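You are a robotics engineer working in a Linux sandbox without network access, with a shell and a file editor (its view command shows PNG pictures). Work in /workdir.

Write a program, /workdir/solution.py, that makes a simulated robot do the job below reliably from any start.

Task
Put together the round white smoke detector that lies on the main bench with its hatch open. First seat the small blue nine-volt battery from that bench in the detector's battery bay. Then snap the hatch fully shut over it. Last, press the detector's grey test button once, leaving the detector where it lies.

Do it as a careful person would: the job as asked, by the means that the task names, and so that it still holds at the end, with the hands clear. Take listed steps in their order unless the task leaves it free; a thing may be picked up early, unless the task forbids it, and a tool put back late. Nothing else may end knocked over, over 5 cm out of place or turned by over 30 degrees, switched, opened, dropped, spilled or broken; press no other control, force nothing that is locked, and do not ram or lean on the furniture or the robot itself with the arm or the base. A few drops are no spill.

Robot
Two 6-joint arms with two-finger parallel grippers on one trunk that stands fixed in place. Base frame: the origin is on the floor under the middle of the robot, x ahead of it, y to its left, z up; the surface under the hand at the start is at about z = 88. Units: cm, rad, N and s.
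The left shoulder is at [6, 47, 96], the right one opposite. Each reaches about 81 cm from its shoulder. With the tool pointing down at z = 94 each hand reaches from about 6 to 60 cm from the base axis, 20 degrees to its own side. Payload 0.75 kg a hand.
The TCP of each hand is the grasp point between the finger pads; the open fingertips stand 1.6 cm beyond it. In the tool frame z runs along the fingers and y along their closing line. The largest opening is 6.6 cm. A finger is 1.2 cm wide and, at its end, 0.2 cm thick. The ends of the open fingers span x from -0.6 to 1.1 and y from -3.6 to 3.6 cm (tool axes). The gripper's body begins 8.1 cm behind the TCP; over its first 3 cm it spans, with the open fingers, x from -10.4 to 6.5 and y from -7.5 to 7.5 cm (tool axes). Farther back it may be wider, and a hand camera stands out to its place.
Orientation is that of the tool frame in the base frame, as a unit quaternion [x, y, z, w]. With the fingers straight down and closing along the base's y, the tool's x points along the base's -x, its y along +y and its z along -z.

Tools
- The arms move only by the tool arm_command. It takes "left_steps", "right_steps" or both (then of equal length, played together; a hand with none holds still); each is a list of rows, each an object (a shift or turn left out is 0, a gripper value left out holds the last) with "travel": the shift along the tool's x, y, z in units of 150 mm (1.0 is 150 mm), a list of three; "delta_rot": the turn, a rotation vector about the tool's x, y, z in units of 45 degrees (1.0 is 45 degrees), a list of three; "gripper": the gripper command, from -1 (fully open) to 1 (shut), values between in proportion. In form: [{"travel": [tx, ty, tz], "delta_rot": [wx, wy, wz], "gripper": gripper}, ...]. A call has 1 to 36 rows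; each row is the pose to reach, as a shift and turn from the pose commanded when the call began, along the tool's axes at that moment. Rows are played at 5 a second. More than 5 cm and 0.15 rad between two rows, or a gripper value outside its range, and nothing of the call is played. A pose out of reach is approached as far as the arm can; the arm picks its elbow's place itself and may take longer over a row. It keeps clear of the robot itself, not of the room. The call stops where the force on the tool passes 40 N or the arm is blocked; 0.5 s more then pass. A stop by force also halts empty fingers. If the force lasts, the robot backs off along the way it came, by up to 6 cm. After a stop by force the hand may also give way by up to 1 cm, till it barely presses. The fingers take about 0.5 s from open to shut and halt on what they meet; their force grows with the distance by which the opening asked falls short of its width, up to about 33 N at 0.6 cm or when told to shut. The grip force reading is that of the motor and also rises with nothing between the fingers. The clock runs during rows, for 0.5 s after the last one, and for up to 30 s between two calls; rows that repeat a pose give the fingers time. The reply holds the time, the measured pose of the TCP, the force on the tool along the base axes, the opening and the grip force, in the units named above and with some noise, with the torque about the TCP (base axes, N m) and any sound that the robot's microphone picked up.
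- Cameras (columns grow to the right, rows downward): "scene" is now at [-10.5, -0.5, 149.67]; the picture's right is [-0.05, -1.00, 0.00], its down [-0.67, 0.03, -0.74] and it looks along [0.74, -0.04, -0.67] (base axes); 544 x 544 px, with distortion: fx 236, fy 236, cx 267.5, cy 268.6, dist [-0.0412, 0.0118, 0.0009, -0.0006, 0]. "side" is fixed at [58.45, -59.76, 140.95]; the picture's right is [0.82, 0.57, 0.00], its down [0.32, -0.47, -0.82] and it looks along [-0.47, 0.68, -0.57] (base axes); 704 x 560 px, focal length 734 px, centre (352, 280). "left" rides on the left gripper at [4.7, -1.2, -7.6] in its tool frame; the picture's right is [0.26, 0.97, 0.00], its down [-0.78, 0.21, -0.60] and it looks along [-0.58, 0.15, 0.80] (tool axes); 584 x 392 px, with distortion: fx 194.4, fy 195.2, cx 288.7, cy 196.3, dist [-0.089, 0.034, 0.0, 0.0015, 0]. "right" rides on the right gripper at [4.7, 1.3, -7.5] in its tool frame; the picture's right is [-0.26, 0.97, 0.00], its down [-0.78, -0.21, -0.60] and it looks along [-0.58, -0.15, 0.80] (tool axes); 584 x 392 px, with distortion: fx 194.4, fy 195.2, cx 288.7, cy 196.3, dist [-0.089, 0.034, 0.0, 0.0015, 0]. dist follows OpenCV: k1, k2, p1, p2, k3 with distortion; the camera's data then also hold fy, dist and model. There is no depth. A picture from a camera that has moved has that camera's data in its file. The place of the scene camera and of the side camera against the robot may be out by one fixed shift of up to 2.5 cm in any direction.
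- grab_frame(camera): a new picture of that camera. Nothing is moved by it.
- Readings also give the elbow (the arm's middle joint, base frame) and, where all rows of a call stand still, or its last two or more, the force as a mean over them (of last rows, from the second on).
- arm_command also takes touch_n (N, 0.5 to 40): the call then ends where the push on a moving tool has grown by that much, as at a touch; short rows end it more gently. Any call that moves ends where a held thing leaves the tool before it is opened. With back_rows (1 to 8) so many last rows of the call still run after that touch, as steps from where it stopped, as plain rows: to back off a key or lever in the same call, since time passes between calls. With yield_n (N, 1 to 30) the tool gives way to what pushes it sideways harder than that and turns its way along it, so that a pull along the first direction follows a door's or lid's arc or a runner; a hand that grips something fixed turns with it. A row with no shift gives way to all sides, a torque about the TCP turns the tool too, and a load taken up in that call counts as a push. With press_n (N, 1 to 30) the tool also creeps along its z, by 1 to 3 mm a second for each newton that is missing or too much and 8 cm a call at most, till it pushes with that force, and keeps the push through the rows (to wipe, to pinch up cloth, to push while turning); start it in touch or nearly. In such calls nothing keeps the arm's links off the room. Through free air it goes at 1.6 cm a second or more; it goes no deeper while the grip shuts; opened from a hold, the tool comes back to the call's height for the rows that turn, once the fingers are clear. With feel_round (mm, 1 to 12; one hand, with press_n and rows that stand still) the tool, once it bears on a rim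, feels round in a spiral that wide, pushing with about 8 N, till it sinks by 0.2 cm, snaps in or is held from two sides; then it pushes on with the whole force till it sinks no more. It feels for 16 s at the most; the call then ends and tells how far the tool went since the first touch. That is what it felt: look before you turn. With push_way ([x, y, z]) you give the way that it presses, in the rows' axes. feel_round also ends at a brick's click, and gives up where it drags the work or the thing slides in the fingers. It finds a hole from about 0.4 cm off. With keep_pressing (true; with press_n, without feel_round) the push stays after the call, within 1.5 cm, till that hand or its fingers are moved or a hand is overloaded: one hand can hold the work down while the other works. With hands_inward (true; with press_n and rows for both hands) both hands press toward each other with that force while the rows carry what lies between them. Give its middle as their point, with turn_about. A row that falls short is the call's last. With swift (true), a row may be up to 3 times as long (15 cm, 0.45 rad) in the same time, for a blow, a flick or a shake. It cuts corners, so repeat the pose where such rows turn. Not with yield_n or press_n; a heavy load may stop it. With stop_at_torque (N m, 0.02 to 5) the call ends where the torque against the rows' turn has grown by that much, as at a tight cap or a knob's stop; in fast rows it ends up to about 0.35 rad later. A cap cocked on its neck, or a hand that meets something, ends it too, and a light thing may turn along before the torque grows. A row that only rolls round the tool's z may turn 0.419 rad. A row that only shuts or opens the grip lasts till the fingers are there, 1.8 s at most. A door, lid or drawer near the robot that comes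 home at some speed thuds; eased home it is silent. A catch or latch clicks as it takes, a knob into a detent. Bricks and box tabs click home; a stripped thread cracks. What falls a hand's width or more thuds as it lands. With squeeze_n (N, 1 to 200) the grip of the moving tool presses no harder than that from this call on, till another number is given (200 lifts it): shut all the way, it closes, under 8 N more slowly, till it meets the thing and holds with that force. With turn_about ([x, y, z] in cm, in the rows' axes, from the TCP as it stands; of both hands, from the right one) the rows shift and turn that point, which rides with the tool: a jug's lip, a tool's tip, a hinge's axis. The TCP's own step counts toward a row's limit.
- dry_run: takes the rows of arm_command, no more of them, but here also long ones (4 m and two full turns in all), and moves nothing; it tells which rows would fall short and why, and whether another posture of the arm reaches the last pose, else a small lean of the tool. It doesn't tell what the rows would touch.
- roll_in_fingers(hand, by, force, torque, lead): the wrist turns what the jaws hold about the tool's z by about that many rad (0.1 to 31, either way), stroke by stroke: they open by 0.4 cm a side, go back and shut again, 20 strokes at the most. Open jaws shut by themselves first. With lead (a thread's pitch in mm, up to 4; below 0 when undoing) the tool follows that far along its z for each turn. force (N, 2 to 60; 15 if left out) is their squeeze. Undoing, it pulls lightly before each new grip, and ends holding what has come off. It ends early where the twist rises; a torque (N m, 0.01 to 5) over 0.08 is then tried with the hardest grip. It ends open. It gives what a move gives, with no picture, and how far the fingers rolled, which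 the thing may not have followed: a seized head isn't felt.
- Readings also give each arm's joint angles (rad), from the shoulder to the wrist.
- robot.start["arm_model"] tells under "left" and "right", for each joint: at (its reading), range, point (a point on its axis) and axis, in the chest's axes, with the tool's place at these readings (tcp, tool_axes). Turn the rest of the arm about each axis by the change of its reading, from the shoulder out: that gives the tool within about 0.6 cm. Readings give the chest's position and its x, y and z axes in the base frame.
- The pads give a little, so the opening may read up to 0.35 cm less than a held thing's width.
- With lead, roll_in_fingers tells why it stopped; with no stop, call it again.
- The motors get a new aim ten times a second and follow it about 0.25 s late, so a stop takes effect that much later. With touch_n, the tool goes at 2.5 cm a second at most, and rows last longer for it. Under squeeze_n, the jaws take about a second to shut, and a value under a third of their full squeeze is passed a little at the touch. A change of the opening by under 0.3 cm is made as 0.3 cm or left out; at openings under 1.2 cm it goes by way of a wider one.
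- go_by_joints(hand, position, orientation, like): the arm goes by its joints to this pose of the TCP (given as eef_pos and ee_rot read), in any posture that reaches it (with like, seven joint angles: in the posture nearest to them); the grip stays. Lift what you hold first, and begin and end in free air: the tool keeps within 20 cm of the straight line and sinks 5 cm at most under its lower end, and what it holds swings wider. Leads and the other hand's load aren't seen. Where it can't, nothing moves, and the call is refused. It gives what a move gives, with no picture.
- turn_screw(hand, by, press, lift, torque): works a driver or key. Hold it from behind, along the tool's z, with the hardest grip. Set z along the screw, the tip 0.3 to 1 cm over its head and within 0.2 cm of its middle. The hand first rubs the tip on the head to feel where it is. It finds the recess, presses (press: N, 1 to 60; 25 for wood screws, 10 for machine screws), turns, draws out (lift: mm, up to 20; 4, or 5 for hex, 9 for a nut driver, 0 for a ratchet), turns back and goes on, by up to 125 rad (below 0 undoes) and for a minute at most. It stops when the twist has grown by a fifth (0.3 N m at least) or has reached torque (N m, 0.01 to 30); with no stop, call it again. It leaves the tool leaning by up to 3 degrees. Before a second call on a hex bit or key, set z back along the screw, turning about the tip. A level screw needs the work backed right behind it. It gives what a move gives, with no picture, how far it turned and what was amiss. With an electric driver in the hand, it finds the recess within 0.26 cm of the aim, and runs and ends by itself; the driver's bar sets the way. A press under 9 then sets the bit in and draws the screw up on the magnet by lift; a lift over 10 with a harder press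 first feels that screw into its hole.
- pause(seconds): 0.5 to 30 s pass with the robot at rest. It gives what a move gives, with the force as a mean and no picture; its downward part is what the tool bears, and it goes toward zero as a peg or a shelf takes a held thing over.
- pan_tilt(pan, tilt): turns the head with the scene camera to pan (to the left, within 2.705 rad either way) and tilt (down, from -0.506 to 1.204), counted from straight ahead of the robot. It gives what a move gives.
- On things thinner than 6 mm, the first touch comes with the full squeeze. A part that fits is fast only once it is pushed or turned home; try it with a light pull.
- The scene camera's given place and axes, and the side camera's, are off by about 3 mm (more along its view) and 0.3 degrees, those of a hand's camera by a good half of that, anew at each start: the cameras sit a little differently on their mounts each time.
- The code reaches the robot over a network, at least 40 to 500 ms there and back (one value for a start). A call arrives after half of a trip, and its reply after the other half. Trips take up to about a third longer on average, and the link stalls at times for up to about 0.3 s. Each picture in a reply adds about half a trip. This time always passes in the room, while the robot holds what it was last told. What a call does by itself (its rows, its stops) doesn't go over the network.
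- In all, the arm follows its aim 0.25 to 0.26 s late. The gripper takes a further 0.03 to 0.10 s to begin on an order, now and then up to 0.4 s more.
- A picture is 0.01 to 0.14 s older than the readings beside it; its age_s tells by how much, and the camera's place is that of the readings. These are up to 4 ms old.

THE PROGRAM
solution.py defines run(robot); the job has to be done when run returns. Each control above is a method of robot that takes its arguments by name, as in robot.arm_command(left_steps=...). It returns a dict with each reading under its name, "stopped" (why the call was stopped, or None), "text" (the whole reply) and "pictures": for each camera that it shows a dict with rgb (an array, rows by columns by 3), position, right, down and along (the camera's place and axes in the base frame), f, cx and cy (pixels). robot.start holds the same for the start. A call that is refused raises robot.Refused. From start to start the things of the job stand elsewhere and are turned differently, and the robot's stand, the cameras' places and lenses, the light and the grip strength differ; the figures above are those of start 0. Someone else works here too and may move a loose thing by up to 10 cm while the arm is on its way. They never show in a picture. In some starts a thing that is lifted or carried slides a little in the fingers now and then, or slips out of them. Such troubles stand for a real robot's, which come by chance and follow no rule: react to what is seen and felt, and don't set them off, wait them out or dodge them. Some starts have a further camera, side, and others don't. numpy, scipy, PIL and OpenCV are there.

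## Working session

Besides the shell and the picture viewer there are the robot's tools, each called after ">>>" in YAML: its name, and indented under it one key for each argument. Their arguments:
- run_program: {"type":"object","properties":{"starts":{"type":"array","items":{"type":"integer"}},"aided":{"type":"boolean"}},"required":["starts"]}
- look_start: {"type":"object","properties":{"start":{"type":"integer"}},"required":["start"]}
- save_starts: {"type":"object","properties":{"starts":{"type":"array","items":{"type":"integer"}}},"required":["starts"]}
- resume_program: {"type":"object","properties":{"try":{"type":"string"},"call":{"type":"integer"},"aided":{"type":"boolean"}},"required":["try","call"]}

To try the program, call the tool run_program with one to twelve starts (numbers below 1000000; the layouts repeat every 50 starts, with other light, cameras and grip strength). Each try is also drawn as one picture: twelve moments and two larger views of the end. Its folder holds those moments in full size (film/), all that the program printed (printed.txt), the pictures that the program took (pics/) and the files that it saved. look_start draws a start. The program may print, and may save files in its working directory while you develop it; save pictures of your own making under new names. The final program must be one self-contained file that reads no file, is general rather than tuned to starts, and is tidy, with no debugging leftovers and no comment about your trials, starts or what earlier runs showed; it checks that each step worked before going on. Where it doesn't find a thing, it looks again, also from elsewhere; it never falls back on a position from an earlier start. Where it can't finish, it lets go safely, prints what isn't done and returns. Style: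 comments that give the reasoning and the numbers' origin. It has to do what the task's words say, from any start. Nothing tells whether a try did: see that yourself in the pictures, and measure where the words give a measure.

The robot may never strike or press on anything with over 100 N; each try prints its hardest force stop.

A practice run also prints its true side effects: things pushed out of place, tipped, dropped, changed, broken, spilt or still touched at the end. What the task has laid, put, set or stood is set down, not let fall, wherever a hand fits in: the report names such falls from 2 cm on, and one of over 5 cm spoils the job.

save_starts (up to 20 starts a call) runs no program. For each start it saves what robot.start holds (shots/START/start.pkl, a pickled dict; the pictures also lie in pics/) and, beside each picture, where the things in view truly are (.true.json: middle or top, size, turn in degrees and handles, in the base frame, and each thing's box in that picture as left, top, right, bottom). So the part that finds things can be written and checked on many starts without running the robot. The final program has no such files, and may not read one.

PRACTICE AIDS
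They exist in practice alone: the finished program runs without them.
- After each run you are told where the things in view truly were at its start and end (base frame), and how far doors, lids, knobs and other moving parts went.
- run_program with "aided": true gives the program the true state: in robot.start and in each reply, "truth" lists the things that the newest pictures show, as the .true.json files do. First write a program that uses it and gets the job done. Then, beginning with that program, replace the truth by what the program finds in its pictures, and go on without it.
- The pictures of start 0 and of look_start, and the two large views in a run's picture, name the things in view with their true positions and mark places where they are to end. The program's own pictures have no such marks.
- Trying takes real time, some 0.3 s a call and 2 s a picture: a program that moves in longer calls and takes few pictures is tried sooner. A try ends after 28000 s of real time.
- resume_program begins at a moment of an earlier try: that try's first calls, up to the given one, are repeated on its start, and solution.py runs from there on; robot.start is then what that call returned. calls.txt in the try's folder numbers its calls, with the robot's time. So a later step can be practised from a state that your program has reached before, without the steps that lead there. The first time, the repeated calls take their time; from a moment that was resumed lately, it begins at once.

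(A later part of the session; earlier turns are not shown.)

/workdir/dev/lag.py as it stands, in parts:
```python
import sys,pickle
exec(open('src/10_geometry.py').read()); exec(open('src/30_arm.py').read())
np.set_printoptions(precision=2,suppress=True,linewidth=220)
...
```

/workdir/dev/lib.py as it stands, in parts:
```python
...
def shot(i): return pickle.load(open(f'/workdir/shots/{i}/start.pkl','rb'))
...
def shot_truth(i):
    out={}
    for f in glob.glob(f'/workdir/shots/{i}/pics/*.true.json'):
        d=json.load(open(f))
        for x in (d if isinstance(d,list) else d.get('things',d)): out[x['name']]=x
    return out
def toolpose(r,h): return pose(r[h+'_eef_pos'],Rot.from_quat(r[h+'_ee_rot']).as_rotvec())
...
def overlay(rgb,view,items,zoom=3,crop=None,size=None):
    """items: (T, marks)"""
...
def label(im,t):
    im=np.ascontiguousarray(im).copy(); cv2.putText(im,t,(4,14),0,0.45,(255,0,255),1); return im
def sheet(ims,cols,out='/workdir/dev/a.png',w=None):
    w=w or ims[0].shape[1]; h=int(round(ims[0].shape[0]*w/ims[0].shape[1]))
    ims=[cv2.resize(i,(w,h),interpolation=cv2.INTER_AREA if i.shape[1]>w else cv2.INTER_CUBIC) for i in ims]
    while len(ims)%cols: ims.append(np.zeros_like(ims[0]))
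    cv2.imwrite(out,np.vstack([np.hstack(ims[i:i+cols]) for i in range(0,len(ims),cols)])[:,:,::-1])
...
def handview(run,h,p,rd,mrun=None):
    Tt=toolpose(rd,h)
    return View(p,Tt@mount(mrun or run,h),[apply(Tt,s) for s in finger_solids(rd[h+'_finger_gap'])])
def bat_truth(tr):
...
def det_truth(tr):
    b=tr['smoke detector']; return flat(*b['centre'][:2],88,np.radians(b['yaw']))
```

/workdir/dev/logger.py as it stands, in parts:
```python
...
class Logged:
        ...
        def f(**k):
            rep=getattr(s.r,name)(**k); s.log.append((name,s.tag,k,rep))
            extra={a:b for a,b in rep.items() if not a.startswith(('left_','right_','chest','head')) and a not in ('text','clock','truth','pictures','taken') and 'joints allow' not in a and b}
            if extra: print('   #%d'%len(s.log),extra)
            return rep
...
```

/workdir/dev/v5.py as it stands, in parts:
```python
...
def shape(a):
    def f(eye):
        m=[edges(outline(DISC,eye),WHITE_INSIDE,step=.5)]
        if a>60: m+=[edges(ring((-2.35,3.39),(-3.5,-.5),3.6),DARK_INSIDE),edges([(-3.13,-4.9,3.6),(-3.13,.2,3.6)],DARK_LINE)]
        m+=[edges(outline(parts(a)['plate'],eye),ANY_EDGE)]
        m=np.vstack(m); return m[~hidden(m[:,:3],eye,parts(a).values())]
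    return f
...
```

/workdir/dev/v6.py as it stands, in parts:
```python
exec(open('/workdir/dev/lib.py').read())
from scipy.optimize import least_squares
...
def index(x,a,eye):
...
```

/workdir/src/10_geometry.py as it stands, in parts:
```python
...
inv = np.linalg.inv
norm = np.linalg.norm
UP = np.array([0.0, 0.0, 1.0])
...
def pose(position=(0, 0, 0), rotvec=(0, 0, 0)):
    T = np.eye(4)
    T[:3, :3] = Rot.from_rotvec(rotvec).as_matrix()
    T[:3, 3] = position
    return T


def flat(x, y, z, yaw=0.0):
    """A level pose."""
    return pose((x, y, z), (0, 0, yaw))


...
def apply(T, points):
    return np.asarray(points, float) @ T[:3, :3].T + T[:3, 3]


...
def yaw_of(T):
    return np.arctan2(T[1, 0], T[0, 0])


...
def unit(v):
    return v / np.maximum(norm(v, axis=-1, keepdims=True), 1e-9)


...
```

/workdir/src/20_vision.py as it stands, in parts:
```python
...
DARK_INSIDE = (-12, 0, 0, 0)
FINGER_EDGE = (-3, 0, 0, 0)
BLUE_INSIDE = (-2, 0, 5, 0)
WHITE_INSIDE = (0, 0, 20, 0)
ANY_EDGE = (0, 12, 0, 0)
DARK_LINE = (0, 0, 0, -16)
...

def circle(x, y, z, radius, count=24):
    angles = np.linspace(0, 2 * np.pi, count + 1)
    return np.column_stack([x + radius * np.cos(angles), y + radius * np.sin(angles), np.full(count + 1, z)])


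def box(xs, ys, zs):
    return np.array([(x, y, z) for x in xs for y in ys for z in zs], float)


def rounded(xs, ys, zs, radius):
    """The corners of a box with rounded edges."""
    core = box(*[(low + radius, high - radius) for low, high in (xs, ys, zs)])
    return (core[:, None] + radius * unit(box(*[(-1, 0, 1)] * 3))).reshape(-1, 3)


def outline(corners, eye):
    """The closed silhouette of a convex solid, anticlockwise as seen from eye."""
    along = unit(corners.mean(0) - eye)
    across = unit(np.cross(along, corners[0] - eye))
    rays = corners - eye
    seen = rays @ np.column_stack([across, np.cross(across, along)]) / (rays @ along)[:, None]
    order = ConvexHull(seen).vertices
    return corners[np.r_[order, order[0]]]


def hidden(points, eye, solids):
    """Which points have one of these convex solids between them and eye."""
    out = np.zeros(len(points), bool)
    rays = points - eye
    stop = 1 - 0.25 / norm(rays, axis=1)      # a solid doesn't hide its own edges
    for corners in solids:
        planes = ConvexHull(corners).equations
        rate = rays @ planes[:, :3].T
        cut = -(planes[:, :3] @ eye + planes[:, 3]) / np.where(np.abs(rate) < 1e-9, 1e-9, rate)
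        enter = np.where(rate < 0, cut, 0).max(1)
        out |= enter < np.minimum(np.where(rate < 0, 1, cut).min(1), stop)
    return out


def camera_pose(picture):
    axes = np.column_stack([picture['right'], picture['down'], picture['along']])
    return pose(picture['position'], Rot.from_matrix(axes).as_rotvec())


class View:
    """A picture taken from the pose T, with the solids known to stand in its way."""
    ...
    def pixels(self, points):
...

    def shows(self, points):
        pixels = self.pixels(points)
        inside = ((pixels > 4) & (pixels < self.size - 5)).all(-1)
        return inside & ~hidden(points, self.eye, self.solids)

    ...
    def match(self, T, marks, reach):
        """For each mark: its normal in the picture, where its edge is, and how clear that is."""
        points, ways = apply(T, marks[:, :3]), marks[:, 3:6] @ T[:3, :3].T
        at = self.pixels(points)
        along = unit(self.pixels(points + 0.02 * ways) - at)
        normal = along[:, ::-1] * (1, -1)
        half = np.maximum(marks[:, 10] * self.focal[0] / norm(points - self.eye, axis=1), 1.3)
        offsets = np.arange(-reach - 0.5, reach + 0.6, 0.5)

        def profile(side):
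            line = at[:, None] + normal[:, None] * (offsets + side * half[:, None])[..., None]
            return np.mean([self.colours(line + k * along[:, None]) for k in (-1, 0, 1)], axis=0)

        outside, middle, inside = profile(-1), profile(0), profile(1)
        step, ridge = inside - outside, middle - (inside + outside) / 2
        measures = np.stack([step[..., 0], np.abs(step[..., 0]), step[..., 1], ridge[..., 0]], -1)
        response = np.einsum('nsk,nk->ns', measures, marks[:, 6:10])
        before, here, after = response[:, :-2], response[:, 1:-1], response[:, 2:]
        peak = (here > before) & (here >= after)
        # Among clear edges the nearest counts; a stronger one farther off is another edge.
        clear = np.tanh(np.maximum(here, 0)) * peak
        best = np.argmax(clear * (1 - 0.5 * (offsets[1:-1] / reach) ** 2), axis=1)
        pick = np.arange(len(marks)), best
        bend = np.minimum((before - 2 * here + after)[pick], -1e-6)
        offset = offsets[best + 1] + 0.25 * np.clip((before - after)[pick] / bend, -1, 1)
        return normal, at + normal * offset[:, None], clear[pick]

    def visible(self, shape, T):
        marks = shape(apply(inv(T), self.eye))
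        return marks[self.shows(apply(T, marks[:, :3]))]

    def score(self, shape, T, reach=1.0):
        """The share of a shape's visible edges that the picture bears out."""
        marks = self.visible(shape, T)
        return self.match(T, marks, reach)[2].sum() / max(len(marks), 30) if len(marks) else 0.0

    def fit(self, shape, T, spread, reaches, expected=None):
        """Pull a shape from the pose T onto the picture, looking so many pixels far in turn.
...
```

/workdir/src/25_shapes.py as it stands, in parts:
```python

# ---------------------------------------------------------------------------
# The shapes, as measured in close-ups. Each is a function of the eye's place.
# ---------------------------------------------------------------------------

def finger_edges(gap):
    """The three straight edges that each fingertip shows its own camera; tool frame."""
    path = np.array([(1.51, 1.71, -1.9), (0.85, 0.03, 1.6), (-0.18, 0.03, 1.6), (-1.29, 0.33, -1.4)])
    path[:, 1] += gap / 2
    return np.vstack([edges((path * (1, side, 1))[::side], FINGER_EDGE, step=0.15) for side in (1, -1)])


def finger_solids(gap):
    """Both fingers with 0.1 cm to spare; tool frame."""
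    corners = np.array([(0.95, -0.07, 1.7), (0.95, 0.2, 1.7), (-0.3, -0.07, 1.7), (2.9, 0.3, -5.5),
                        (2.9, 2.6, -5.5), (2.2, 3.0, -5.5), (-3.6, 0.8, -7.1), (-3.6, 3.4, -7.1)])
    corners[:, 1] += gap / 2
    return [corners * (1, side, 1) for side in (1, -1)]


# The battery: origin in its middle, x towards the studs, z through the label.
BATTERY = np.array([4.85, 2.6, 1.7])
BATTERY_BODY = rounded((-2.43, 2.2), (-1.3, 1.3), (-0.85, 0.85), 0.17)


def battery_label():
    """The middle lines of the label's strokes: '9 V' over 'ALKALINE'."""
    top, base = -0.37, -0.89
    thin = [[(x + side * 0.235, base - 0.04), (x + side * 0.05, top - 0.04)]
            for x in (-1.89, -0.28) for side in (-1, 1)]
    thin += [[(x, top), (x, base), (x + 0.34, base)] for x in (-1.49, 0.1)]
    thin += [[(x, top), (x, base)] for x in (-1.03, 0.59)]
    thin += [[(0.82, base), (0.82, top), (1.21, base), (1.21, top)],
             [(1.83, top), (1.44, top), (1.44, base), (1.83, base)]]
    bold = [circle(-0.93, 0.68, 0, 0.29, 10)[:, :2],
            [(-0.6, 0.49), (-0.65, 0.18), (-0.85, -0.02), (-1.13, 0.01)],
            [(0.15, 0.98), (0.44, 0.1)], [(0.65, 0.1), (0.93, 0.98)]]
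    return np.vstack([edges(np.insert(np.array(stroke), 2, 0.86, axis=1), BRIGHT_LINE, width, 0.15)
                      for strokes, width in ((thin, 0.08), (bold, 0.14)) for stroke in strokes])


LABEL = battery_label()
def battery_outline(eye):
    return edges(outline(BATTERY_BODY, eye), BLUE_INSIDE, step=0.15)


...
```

View /workdir/dev/a.png

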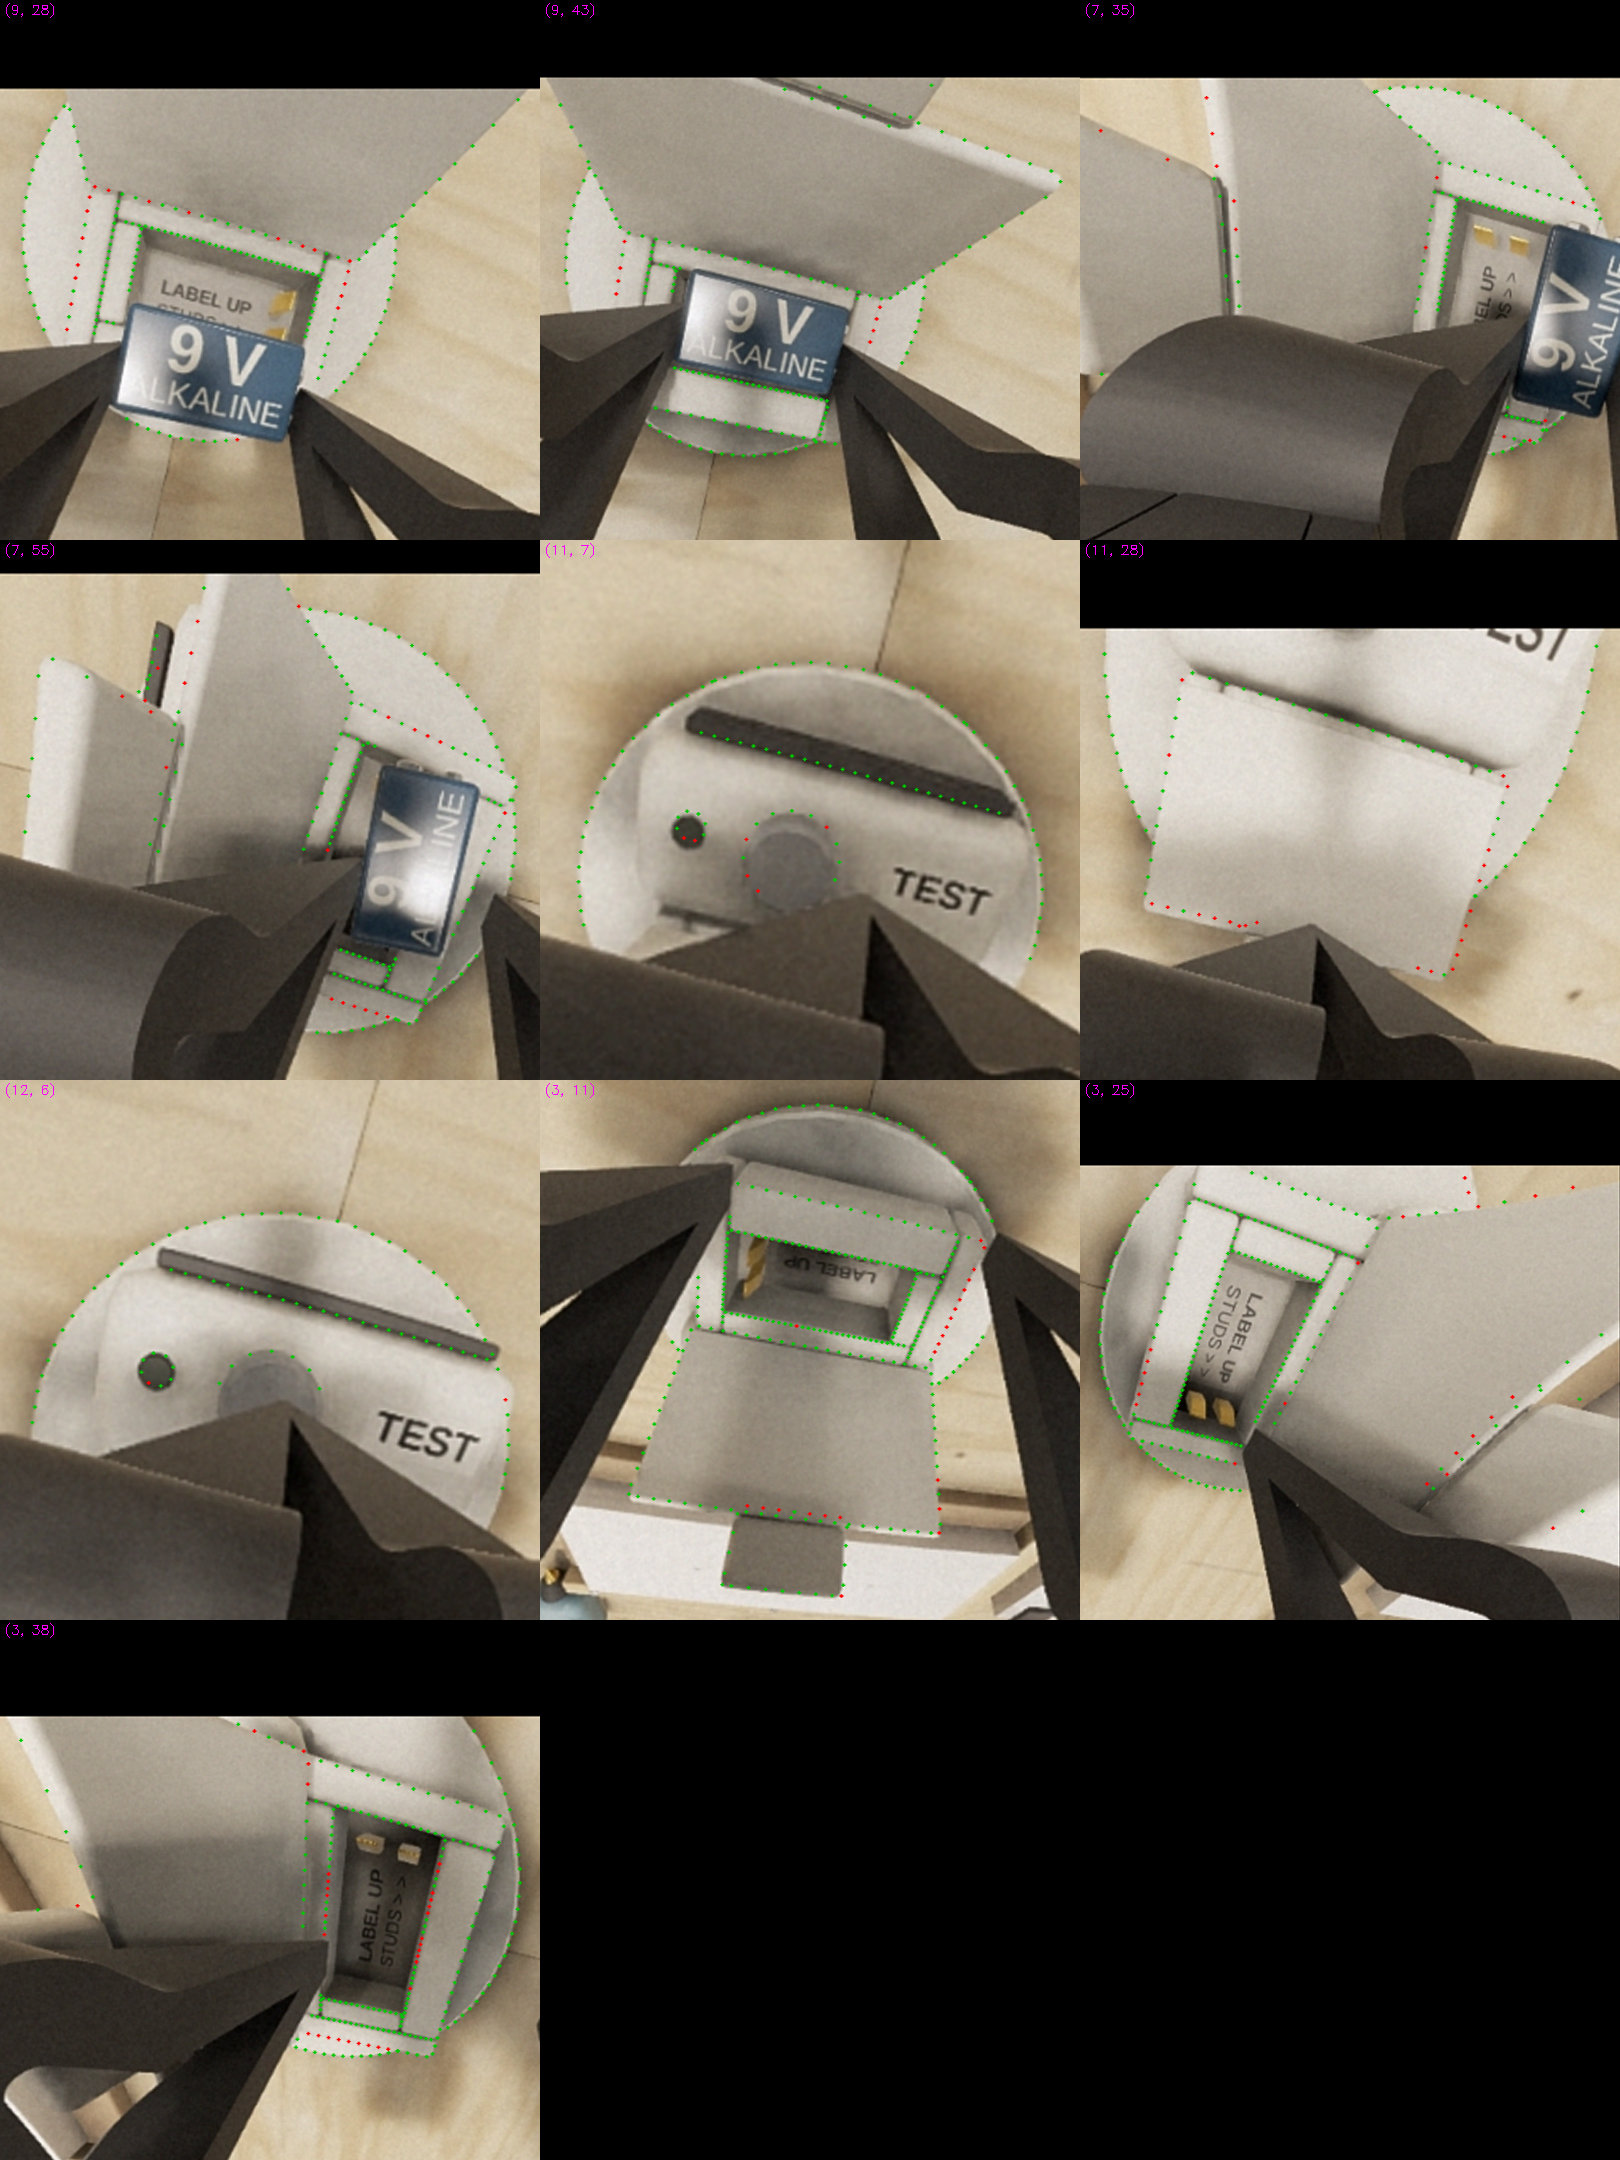

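```bash
cd /workdir && python3 - <<'EOF'
s=open('src/20_vision.py').read()
a=s.index("def circle("); b=s.index("def camera_pose")
s=s[:a]+s[b:]
s=s.replace("FINGER_EDGE = (-3, 0, 0, 0)","BLACK_INSIDE = (-3, 0, 0, 0)")
s=s.replace("""        clear = np.tanh(np.maximum(here, 0)) * peak
        best = np.argmax(clear * (1 - 0.5 * (offsets[1:-1] / reach) ** 2), axis=1)
""","""        strength = np.maximum(here, 0) * peak
        best = np.argmax(np.log1p(strength) * (1 - 0.6 * (offsets[1:-1] / reach) ** 2), axis=1)
""").replace("# Among clear edges the nearest counts; a stronger one farther off is another edge.","# An edge farther off has to be much stronger than a near one to count.")
s=s.replace("offset[:, None], clear[pick]","offset[:, None], np.tanh(strength[pick])")
s=s.replace("""    def shows(self, points):""","""    def on_plane(self, pixels, z):
        \"\"\"Where the rays through these pixels meet the level z.\"\"\"
        bent = ((pixels - self.centre) / self.focal).reshape(-1, 1, 2)
        rays = np.insert(cv2.undistortPoints(bent, np.eye(3), self.dist)[:, 0], 2, 1, axis=1) @ self.T[:3, :3].T
        return self.eye + rays * ((z - self.eye[2]) / np.minimum(rays[:, 2], -1e-3))[:, None]

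    def shows(self, points):""")
open('src/20_vision.py','w').write(s)
g=open('src/10_geometry.py').read()
g+='''

def circle(x, y, z, radius, count=24):
    angles = np.linspace(0, 2 * np.pi, count + 1)
    return np.column_stack([x + radius * np.cos(angles), y + radius * np.sin(angles), np.full(count + 1, z)])


def box(xs, ys, zs):
    return np.array([(x, y, z) for x in xs for y in ys for z in zs], float)


def rounded(xs, ys, zs, radius):
    """The corners of a box with rounded edges."""
    core = box(*[(low + radius, high - radius) for low, high in (xs, ys, zs)])
    return (core[:, None] + radius * unit(box(*[(-1, 0, 1)] * 3))).reshape(-1, 3)


class Solid:
    """A convex body."""

    def __init__(self, corners, planes=None):
        self.corners = corners
        self.planes = np.unique(ConvexHull(corners).equations.round(6), axis=0) if planes is None else planes

    def moved(self, T):
        return Solid(apply(T, self.corners), self.planes @ inv(T))

    def distance(self, points):
        """How far points lie outside it, at the least."""
        return (points @ self.planes[:, :3].T + self.planes[:, 3]).max(-1)

    def outline(self, eye):
        """Its closed silhouette, anticlockwise as seen from eye."""
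        rays = self.corners - eye
        along = unit(rays.mean(0))
        across = unit(np.cross(along, (0.6, 0.8, 0.01)))
        seen = rays @ np.column_stack([across, np.cross(across, along)]) / (rays @ along)[:, None]
        order = ConvexHull(seen).vertices
        return self.corners[np.r_[order, order[0]]]

    def hides(self, points, eye):
        """Which points lie behind it, by more than the 0.25 cm that its own edges may."""
        rays = points - eye
        rate = rays @ self.planes[:, :3].T
        cut = -(self.planes @ np.r_[eye, 1]) / np.where(np.abs(rate) < 1e-9, 1e-9, rate)
        enter, leave = np.where(rate < 0, cut, 0).max(1), np.where(rate < 0, 1, cut).min(1)
        return enter < np.minimum(leave, 1 - 0.25 / norm(rays, axis=1))


def hidden(points, eye, solids):
    return np.any([np.zeros(len(points), bool)] + [solid.hides(points, eye) for solid in solids], axis=0)
'''
open('src/10_geometry.py','w').write(g)
s=open('src/25_shapes.py').read()
s=s.replace("FINGER_EDGE","BLACK_INSIDE").replace("return [corners * (1, side, 1) for side in (1, -1)]","return [Solid(corners * (1, side, 1)) for side in (1, -1)]")
s=s.replace("BATTERY_BODY = rounded((-2.43, 2.2), (-1.3, 1.3), (-0.85, 0.85), 0.17)","BATTERY_BODY = Solid(rounded((-2.43, 2.2), (-1.3, 1.3), (-0.85, 0.85), 0.17))\nBATTERY_BOX = Solid(box((-2.5, 2.5), (-1.4, 1.4), (-0.9, 0.9)))")
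s=s.replace("edges(outline(BATTERY_BODY, eye)","edges(BATTERY_BODY.outline(eye)")
s+='''

# The detector: origin under its middle, x towards the contact springs, y towards the button.
RADIUS = 7.0
RIM = 3.6                                        # height of the bay's walls
BAY_X, BAY_Y = (-2.46, 3.29), (-3.5, -0.5)
SEAT = flat(-0.03, -2.0, 2.05)                   # the seated battery
HINGE = np.array([0.0, 0.3, 3.7])
HATCH_OPEN = 105.0
BUTTON = np.array([-1.0, 3.0, 4.7])              # middle of its top

DISC = Solid(np.vstack([circle(0, 0, z, RADIUS, 32)[1:] for z in (0.3, 1.2)]))
HOUSING = Solid(rounded((-4.4, 4.4), (0.5, 4.8), (0, 4.2), 0.6))
VENT = Solid(box((-3.7, 3.7), (4.85, 5.25), (3.3, 3.75)))
WALLS = [Solid(box(xs, ys, (1.2, RIM))) for xs, ys in (
    ((-4.12, BAY_X[0]), (-4.92, 0.3)), ((BAY_X[1], 4.12), (-4.92, 0.3)),
    (BAY_X, (-4.92, BAY_Y[0])), (BAY_X, (BAY_Y[1], 0.3)))]
# The hatch, seen from its hinge when shut.
PLATE = Solid(box((-4.16, 4.16), (-5.35, -0.08), (-0.17, 0.1)))
TAB = Solid(box((-1.47, 1.47), (-6.98, -5.2), (0.0, 0.3)))

BAY_MARKS = np.vstack(
    [edges(box(BAY_X, BAY_Y, [RIM])[[0, 2, 3, 1, 0]], DARK_INSIDE, step=0.2)]
    + [edges(box(xs, ys, [RIM]), DARK_LINE, 0.08, 0.2) for xs, ys in (      # seams between the walls
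        ([-3.28], (-4.8, 0.1)), ([3.27], (-4.8, -3.6)), ([3.27], (-0.4, 0.1)),
        ((-3.2, -2.55), [-3.47]), ((-3.2, -2.55), [-0.5]))])
BUTTON_MARKS = edges(circle(*BUTTON[:2], 4.57, 1.13, 16), DARK_INSIDE, step=0.4)


def hatch_pose(angle):
    return pose(HINGE, (-np.radians(angle), 0, 0))


def disc_edges(eye):
    return edges(DISC.outline(eye), WHITE_INSIDE, step=0.5)


class Detector:
    """The detector's shape with its hatch at an angle."""

    def __init__(self, angle):
        self.angle = angle
        self.hatch = [part.moved(hatch_pose(angle)) for part in (PLATE, TAB)]
        self.solids = [HOUSING] + WALLS + self.hatch

    def unhidden(self, marks, eye):
        marks = np.vstack(marks)
        return marks[~hidden(marks[:, :3], eye, self.solids)]

    def hatch_edges(self, eye):
        return self.unhidden([edges(part.outline(eye), ANY_EDGE, step=0.4) for part in self.hatch], eye)

    def inner_edges(self, eye):
        """The edges that tell how it is turned."""
        marks = [BUTTON_MARKS, edges(VENT.outline(eye), BLACK_INSIDE), self.hatch_edges(eye)]
        return self.unhidden(marks + [BAY_MARKS] * (self.angle > 45), eye)

    def edges(self, eye):
        return self.unhidden([disc_edges(eye), self.inner_edges(eye)], eye)
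'''
open('src/25_shapes.py','w').write(s)
open('src/27_search.py','w').write('''

# ---------------------------------------------------------------------------
# Finding the things in a picture
# ---------------------------------------------------------------------------

BENCH = 88.0
CELL = 0.5


def bench_map(view, z):
    """The arms' part of the bench, seen from above: each cell's place and colours."""
    x, y = np.meshgrid(np.arange(5, 80, CELL), np.arange(-70, 70, CELL))
    places = np.dstack([x, y, np.full_like(x, z)])
    colours = view.colours(view.pixels(places))
    colours[~view.shows(places.reshape(-1, 3)).reshape(x.shape)] = np.nan
    return places, colours


def spot_discs(view):
    """Places, best first, where the inside of a 14 cm circle is whiter than the wood round it."""
    places, colours = bench_map(view, BENCH + 0.7)
    # The arms and the robot's stand are far darker than wood or white, and say nothing.
    blue = np.where(colours[..., 0] > np.nanpercentile(colours[..., 0], 90) - 0.7, colours[..., 1], np.nan)
    votes = np.zeros(blue.shape, np.float32)
    for way in circle(0, 0, 0, 1, 32)[1:, 1::-1]:
        inner, outer = (np.roll(blue, -np.rint(way * radius / CELL).astype(int), (0, 1))
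                        for radius in (RADIUS - 1.0, RADIUS + 1.2))
        votes += np.nan_to_num(np.tanh((inner - outer) / 0.07)) / 32
    votes = cv2.GaussianBlur(votes, (0, 0), 1.0)
    peaks = (votes == cv2.dilate(votes, np.ones((15, 15)))) & (votes > 0.33)
    return list(places[peaks][np.argsort(-votes[peaks])][:3] - 0.7 * UP)


def follow_detector(view, shape, guess):
    """The detector's pose near a guess, or None."""
    for reaches in ((4, 2, 2), (12, 8, 4, 2, 2)):
        T = view.fit(shape.edges, guess, (1, 1, 1, 2, 2, 3), reaches)
        if min(view.score(disc_edges, T, 1.5, shape.solids), view.score(shape.inner_edges, T, 1.5)) > 0.55:
            return T
    return None


def find_detector(view, shape):
    """The detector's pose, wherever and however it lies in the picture, or None."""
    for place in spot_discs(view):
        disc = view.fit(disc_edges, pose(place), (1.5, 1.5, 1, 1.5, 1.5, 0.1), (6, 3, 2))
        turns = [disc @ flat(0, 0, 0, yaw) for yaw in np.radians(np.arange(0, 360, 5))]
        turns.sort(key=lambda T: -view.score(shape.inner_edges, T, 2.0))
        fits = [T for T in (follow_detector(view, shape, T) for T in turns[:4]) if T is not None]
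        if fits:
            return max(fits, key=lambda T: view.score(shape.inner_edges, T))
    return None


def spot_batteries(view, z):
    """Level poses, bluest first, of blue patches that have about the battery's size at height z."""
    _, colours = bench_map(view, BENCH)
    wood = np.nanmedian(colours[colours[..., 0] > np.nanpercentile(colours[..., 0], 50)][:, 1])
    blue = view.layers[..., 1] - wood
    found = []
    # Glare can bleach the label till only its border is blue, hence the lower levels.
    for level in (0.45, 0.3, 0.18):
        mask = cv2.morphologyEx((blue > level).astype(np.uint8), cv2.MORPH_CLOSE, np.ones((3, 3)))
        for contour in cv2.findContours(mask, cv2.RETR_LIST, cv2.CHAIN_APPROX_NONE)[0]:
            if len(contour) < 12 or cv2.contourArea(contour, True) > 0:
                continue
            border = view.on_plane(contour[:, 0].astype(float), z)
            (x, y), sides, angle = cv2.minAreaRect(border[:, :2].astype(np.float32))
            if 1.3 < min(sides) < 6 and 3 < max(sides) < 9 and 5 < x < 80 and abs(y) < 70:
                T = flat(x, y, z, np.radians(angle + 90 * (sides[1] > sides[0])))
                if all(norm(T[:2, 3] - other[:2, 3]) > 0.6 for _, other in found):
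                    left, top, width, height = cv2.boundingRect(contour)
                    found.append((np.percentile(blue[top:top + height, left:left + width], 90), T))
    return [T for _, T in sorted(found, key=lambda item: -item[0])]
''')
s=open('src/20_vision.py').read()
s=s.replace('''    def score(self, shape, T, reach=1.0):
        """The share of a shape's visible edges that the picture bears out."""
        marks = self.visible(shape, T)
''','''    def score(self, shape, T, reach=1.0, own=()):
        """The share of a shape's visible edges that the picture bears out."""
        marks = self.visible(shape, T)
        marks = marks[~hidden(marks[:, :3], apply(inv(T), self.eye), own)]
''')
open('src/20_vision.py','w').write(s)
s=open('dev/lib.py').read()
s=s.replace("[apply(Tt,s) for s in finger_solids","[s.moved(Tt) for s in finger_solids")
open('dev/lib.py','w').write(s)
EOF
cat > dev/v7.py <<'EOF'
exec(open('/workdir/dev/lib.py').read())
for i in range(40):
    s=shot(i); tr=shot_truth(i); p=s['pictures']['scene']; v=View(p,camera_pose(p))
    t=time.time(); d=spot_discs(v); b=spot_batteries(v,BENCH+1.2); t=time.time()-t
    D=np.array(tr['smoke detector']['centre']); B=np.array(tr['nine-volt battery']['centre']) if 'nine-volt battery' in tr else np.full(3,np.nan)
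    print(i,'%.2f'%t,D,tr['smoke detector']['foot_top_z'][0],'disc',[np.round(x[:2]-D[:2],1).tolist() for x in d],'bat',[np.round(x[:2,3]-B[:2],1).tolist() for x in b][:5])
EOF
python3 dev/v7.py
```

```text
0 0.02 [40.   0.  89.8] 88.0 disc [[2.5, -1.0], [23.5, -25.0], [26.0, -8.5]] bat [[1.9, -1.6]]
1 0.02 [45.   0.  89.8] 88.0 disc [[2.5, 1.5], [28.0, 1.5], [28.0, -5.0]] bat [[2.1, 0.8]]
2 0.02 [40.   0.  89.8] 88.0 disc [[0.5, 1.0], [-9.0, 15.0], [21.5, -37.0]] bat [[0.4, 0.1], [-32.1, -39.5]]
3 0.02 [40.   5.  89.8] 88.0 disc [[-4.5, -69.5], [2.0, 0.5], [-7.5, -12.0]] bat [[1.2, -0.2]]
4 0.02 [35.   5.  89.8] 88.0 disc [[2.0, 0.5], [-1.5, -69.5], [33.0, 52.5]] bat [[1.5, -0.3]]
5 0.02 [40.  10.  89.8] 88.0 disc [[2.0, 1.0], [23.5, -37.0], [-7.5, -11.5]] bat []
6 0.02 [40.  15.  89.8] 88.0 disc [[-5.0, -70.5], [2.0, 0.0], [23.5, -24.5]] bat [[1.2, -0.9]]
7 0.02 [45.   5.  89.8] 88.0 disc [[3.5, 0.5], [-23.5, -65.0], [-6.0, -13.0]] bat []
8 0.02 [40.   0.  89.8] 88.0 disc [[1.5, 1.5], [-0.5, -70.0], [-8.0, 22.5]] bat [[1.0, 1.1]]
9 0.02 [45.   5.  89.8] 88.0 disc [[1.0, 1.0], [-5.0, -69.5], [-9.0, -14.5]] bat [[0.3, 0.2]]
10 0.02 [40.   0.  89.8] 88.0 disc [[1.5, 1.5], [23.0, -35.5], [-8.0, 16.5]] bat []
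11 0.02 [35.  10.  89.8] 88.0 disc [[1.5, 0.0], [26.0, 12.5], [23.0, -37.5]] bat []
12 0.02 [35.   0.  89.8] 88.0 disc [[2.0, -0.5], [23.5, -38.0], [24.5, 11.0]] bat [[1.8, -1.1]]
13 0.02 [40.   0.  89.8] 88.0 disc [[2.5, -0.5], [27.0, -8.5], [-7.5, 18.0]] bat [[2.4, -1.5]]
14 0.02 [40.  10.  89.8] 88.0 disc [[0.5, 0.0], [-6.0, -70.5], [-9.0, -13.0]] bat [[-0.3, -0.4]]
15 0.02 [40.   0.  89.8] 88.0 disc [[1.5, 0.5], [26.5, -7.0], [-8.0, 15.0]] bat [[0.9, 0.4]]
16 0.02 [45.   5.  89.8] 88.0 disc [[1.0, 0.0], [-9.0, -16.0], [28.0, -7.0]] bat [[0.5, -0.4]]
17 0.02 [40.  15.  89.8] 88.0 disc [[1.0, 0.0], [26.0, 13.0], [-8.5, -35.5]] bat [[0.8, -0.6]]
18 0.02 [40.   5.  89.8] 88.0 disc [[2.5, -1.0], [27.0, -8.5], [0.0, -73.0]] bat []
19 0.02 [40.  10.  89.8] 88.0 disc [[-5.5, -70.5], [1.0, 0.5], [23.5, -6.5]] bat []
20 0.02 [35.   0.  89.8] 88.0 disc [[2.5, 0.5], [27.0, -7.0], [32.0, -7.0]] bat [[2.1, -0.3]]
21 0.02 [35.   5.  89.8] 88.0 disc [[2.5, -1.0], [-1.5, -16.5], [23.5, -38.5]] bat [[1.8, -1.5]]
22 0.02 [45.  10.  89.8] 88.0 disc [[2.0, 0.0], [-5.0, -70.5], [-25.0, -66.5]] bat [[0.8, -1.5]]
23 0.02 [35.  10.  89.8] 88.0 disc [[0.5, 0.0], [21.5, -37.0], [-8.5, 21.0]] bat [[-0.1, -0.4], [38.4, 4.3]]
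24 0.02 [40.   5.  89.8] 88.0 disc [[2.0, 1.0], [26.0, -5.5], [-8.0, -14.5]] bat []
25 0.02 [35.   5.  89.8] 88.0 disc [[0.5, 1.0], [-2.0, -69.5], [-6.5, -69.5]] bat [[0.4, 0.4]]
26 0.02 [45.  10.  89.8] 88.0 disc [[2.5, 0.5], [-7.5, 20.0], [-7.5, -35.0]] bat []
27 0.02 [40.  10.  89.8] 88.0 disc [[2.5, 0.0], [0.0, -70.0], [27.0, 13.0]] bat []
28 0.02 [35.   5.  89.8] 88.0 disc [[0.5, -0.5], [-6.0, -71.0], [22.0, 31.0]] bat []
29 0.02 [40.   5.  89.8] 88.0 disc [[0.5, 0.0], [-6.0, -70.5], [-9.0, -15.0]] bat [[0.4, -0.5]]
30 0.02 [45.   0.  89.8] 88.0 disc [[2.5, 0.5], [27.5, -7.0], [-7.5, -35.0]] bat []
31 0.02 [35.   5.  89.8] 88.0 disc [[2.0, 0.0], [-4.5, -70.0], [23.0, -37.5]] bat [[1.9, -0.4]]
32 0.02 [35.   5.  89.8] 88.0 disc [[1.0, 0.5], [-5.5, -70.0], [-1.5, -70.0]] bat [[0.5, 0.3]]
33 0.02 [45.   5.  89.8] 88.0 disc [[28.0, -0.5], [-3.5, -70.0], [3.0, 0.5]] bat []
34 0.02 [45.  10.  89.8] 88.0 disc [[2.0, 1.5], [-8.0, -34.5], [26.0, 14.0]] bat [[1.5, 0.8]]
35 0.02 [45.   0.  89.8] 88.0 disc [[1.0, -1.0], [27.5, -9.0], [21.5, -25.5]] bat [[0.7, -1.7], [29.6, 59.0]]
36 0.02 [40.  15.  89.8] 88.0 disc [[1.0, 0.5], [26.0, 14.5], [23.0, 32.5]] bat [[0.6, -0.3]]
37 0.02 [40.   5.  89.8] 88.0 disc [[2.0, -1.0], [24.0, -38.5], [8.5, 54.0]] bat [[1.7, -2.1]]
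38 0.02 [35.  10.  89.8] 88.0 disc [[2.5, 1.0], [-4.0, -69.5], [23.5, -36.5]] bat [[2.0, 0.3]]
39 0.02 [45.   0.  89.8] 88.0 disc [[3.0, -0.5], [28.0, -8.0], [28.0, 0.5]] bat [[3.1, -1.6]]
```

```bash
cd /workdir && python3 - <<'EOF'
s=open('src/27_search.py').read()
s=s.replace('''    return list(places[peaks][np.argsort(-votes[peaks])][:3] - 0.7 * UP)
''','''    # The corner of a white board gets votes too, but has no round edge.
    discs = [view.fit(disc_edges, pose(place - 0.7 * UP), (1.5, 1.5, 0.7, 1.5, 1.5, 0.1), (5, 3, 2))
             for place in places[peaks][np.argsort(-votes[peaks])][:10]]
    scored = sorted(((view.score(disc_edges, T), T) for T in discs), key=lambda item: -item[0])
    return [T for score, T in scored if score > 0.45]
''').replace('"""Places, best first, where the inside','"""Poses, best first, where the inside')
s=s.replace('''    for place in spot_discs(view):
        disc = view.fit(disc_edges, pose(place), (1.5, 1.5, 1, 1.5, 1.5, 0.1), (6, 3, 2))
''','''    for disc in spot_discs(view)[:2]:
''')
open('src/27_search.py','w').write(s)
EOF
cat > dev/v7.py <<'EOF'
exec(open('/workdir/dev/lib.py').read())
ims=[]
for i in range(40):
    s=shot(i); tr=shot_truth(i); p=s['pictures']['scene']; v=View(p,camera_pose(p))
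    t=time.time(); d=spot_discs(v); t=time.time()-t
    D=np.array(tr['smoke detector']['centre'])
    print(i,'%.2f'%t,'disc',[(np.round(x[:2,3]-D[:2],1).tolist(),round(float(v.score(disc_edges,x)),2)) for x in d],end=' | ')
    for h in ('left','right'):
        p=s['pictures'][h]; Tt=toolpose(s,h); v=View(p,camera_pose(p),[f.moved(Tt) for f in finger_solids(6.6)])
        sh=Detector(105); vis=v.shows(apply(det_truth(tr),circle(0,0,1,5))).mean()
        t=time.time(); T=find_detector(v,sh); t=time.time()-t
        print(h[0],'%.1f %.1fs'%(vis,t),None if T is None else (np.round(np.r_[T[:2,3]-D[:2],T[2,3]-88,np.degrees(yaw_of(T))+90,v.score(sh.inner_edges,T,1.5)],1).tolist()),end=' ')
        if (T is None and vis>.6) or (T is not None and abs(np.degrees(yaw_of(T))+90)>6): ims.append(label(overlay(p['rgb'],v,[(T if T is not None else det_truth(tr),v.visible(sh.edges,T if T is not None else det_truth(tr)))],size=400),f'{i} {h} {T is not None}'))
    print()
if ims: sheet(ims[:16],4)
EOF
python3 dev/v7.py
```

```text
0 0.17 disc [([2.2, -0.8], 0.69), ([23.5, -25.8], 0.52)] | l 0.4 0.8s None r 0.8 0.9s None 
1 0.17 disc [([2.1, 1.8], 0.69), ([24.3, -34.6], 0.46)] | l 0.5 0.8s [0.6, 1.2, -0.5, 4.8, 0.7] r 0.4 0.1s None 
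2 0.16 disc [([0.0, 0.8], 0.72)] | l 0.6 0.6s [0.2, 0.2, -1.0, -0.4, 0.8] r 0.3 0.8s None 
3 0.18 disc [([2.0, 0.4], 0.62)] | l 0.5 0.1s None r 0.1 0.1s None 
4 0.17 disc [([1.7, 0.3], 0.64)] | l 0.7 0.6s [1.4, 0.8, -0.2, -0.4, 0.7] r 0.5 0.7s [-0.1, 0.2, -1.0, 2.9, 0.9] 
5 0.16 disc [([1.4, 0.8], 0.7)] | l 0.7 0.6s [-0.3, -0.2, -0.1, 2.0, 0.9] r 0.2 0.7s [-1.0, -1.1, -1.0, 10.2, 0.7] 
6 0.17 disc [([1.7, -0.3], 0.65)] | l 0.6 0.6s [0.3, 0.4, -1.1, -4.6, 0.8] r 0.0 0.0s None 
7 0.11 disc [([3.7, 0.3], 0.59)] | l 0.7 0.7s None r 0.0 0.7s None 
8 0.14 disc [([1.2, 1.5], 0.69), ([-1.3, -70.2], 0.49)] | l 0.3 0.1s None r 0.3 0.6s None 
9 0.12 disc [([1.0, 0.7], 0.67)] | l 0.4 0.6s None r 0.0 0.1s None 
10 0.11 disc [([1.4, 1.4], 0.65), ([23.5, -34.8], 0.51)] | l 0.5 0.7s [-0.1, -0.3, -0.6, 1.7, 0.7] r 0.4 0.1s None 
11 0.18 disc [([0.9, 0.0], 0.72), ([-1.9, -71.2], 0.47)] | l 1.0 0.7s [-2.6, -1.5, 0.3, -3.0, 0.8] r 0.6 0.7s [0.4, 1.1, -0.5, 2.8, 0.9] 
12 0.08 disc [([1.6, -0.5], 0.69)] | l 0.7 0.7s [-0.5, -1.0, 0.0, -2.6, 0.9] r 0.4 0.8s [1.7, -0.7, 0.1, 4.6, 0.6] 
13 0.17 disc [([1.9, -0.8], 0.72)] | l 0.4 0.8s None r 0.4 0.1s None 
14 0.18 disc [([-0.0, 0.1], 0.75)] | l 0.7 0.7s [0.1, -0.0, 0.2, 1.0, 0.8] r 0.3 0.7s [-0.8, 1.7, -0.4, 5.8, 0.7] 
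15 0.11 disc [([1.1, 0.7], 0.67)] | l 0.5 0.8s [-1.4, 0.3, -0.8, 1.8, 0.6] r 0.4 0.7s [-0.1, 1.0, 0.0, 3.3, 0.9] 
16 0.17 disc [([0.7, -0.2], 0.71)] | l 0.2 0.1s None r 0.0 0.9s None 
17 0.16 disc [([0.8, 0.1], 0.7)] | l 0.6 0.7s [-1.3, -1.4, -0.3, -1.5, 0.9] r 0.4 1.6s None 
18 0.16 disc [([2.1, -0.9], 0.63)] | l 0.4 0.5s [1.2, 0.5, -0.2, -5.2, 0.9] r 0.0 0.1s None 
19 0.13 disc [([0.6, 0.5], 0.66), ([22.9, -25.7], 0.55)] | l 0.7 0.5s [-0.8, -0.7, -0.2, 1.3, 0.8] r 0.4 0.5s [-0.8, 1.7, -0.5, 8.0, 0.8] 
20 0.12 disc [([2.1, 0.4], 0.71)] | l 0.6 0.5s [-0.6, -0.2, -0.3, -0.2, 0.9] r 0.8 0.6s [-1.9, -0.6, -1.6, 7.6, 0.8] 
21 0.12 disc [([2.1, -0.8], 0.66), ([24.1, -25.9], 0.46)] | l 0.8 0.5s [-0.8, -1.1, -0.2, -2.1, 0.9] r 0.5 0.6s [-0.4, -0.8, -1.1, 1.3, 0.9] 
22 0.19 disc [([1.6, -0.1], 0.68), ([-27.2, 55.6], 0.49)] | l 0.4 0.7s [0.3, 0.2, -0.2, -6.2, 0.7] r 0.0 0.1s None 
23 0.08 disc [([-0.1, 0.2], 0.71)] | l 0.8 0.7s [0.6, 1.0, -0.5, 1.7, 0.8] r 0.6 0.7s [-1.6, 1.2, -0.1, 4.3, 0.9] 
24 0.17 disc [([1.8, 1.1], 0.68), ([-1.6, -69.5], 0.52)] | l 0.5 0.7s [-0.4, -2.2, -0.2, -3.1, 0.9] r 0.2 0.9s None 
25 0.14 disc [([0.0, 1.2], 0.67)] | l 0.7 0.7s [-1.0, 1.3, -0.6, 2.0, 0.9] r 0.6 0.7s [3.8, -0.3, -2.4, 0.1, 0.9] 
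26 0.11 disc [([2.3, 0.5], 0.67)] | l 0.4 0.1s None r 0.0 0.1s None 
27 0.17 disc [([2.2, 0.2], 0.71)] | l 0.6 0.6s [-0.5, -0.6, -0.5, -0.0, 0.9] r 0.2 0.1s None 
28 0.17 disc [([0.5, -0.4], 0.67)] | l 0.8 0.6s [0.6, 1.7, -1.6, -4.5, 0.8] r 0.5 0.8s [-0.2, -2.0, -2.0, 2.7, 0.8] 
29 0.11 disc [([0.5, 0.2], 0.67)] | l 0.7 0.6s [-1.3, -0.2, -1.3, -1.4, 0.7] r 0.1 0.1s None 
30 0.16 disc [([2.5, 0.5], 0.73), ([-25.3, 63.5], 0.53), ([-0.8, -70.2], 0.48)] | l 0.4 0.1s None r 0.0 0.1s None 
31 0.12 disc [([1.8, 0.1], 0.71)] | l 0.7 0.6s [-1.7, -1.6, 0.2, -5.6, 0.7] r 0.4 0.6s [0.4, 0.8, -1.3, 3.5, 0.9] 
32 0.13 disc [([1.0, 0.7], 0.72)] | l 0.7 0.5s [0.3, -1.7, 0.6, -2.1, 0.7] r 0.5 0.5s [0.9, 0.2, -1.2, -0.8, 0.9] 
33 0.15 disc [([2.9, 0.5], 0.63), ([-25.3, 59.3], 0.46), ([-24.5, -64.3], 0.45)] | l 0.6 1.3s None r 0.2 0.1s None 
34 0.14 disc [([1.7, 1.5], 0.61)] | l 0.3 0.1s None r 0.0 0.8s None 
35 0.18 disc [([0.8, -1.2], 0.72)] | l 0.6 0.8s [0.1, 0.6, -0.1, -1.0, 0.8] r 0.0 0.9s None 
36 0.16 disc [([0.7, 0.6], 0.68)] | l 1.0 0.7s [0.9, 0.9, -1.4, 0.8, 0.7] r 0.3 0.1s None 
37 0.13 disc [([1.5, -0.8], 0.7)] | l 0.6 0.7s [0.4, -0.6, -0.0, 1.1, 0.7] r 0.1 0.1s None 
38 0.14 disc [([2.0, 0.9], 0.71), ([24.1, -36.0], 0.48)] | l 0.8 0.7s [1.3, 0.7, -0.4, -3.6, 0.8] r 0.6 0.8s [0.8, 0.6, -0.1, -2.2, 0.9] 
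39 0.18 disc [([2.6, -0.7], 0.72), ([25.1, -25.9], 0.46)] | l 0.4 0.0s None r 0.0 0.1s None 
```

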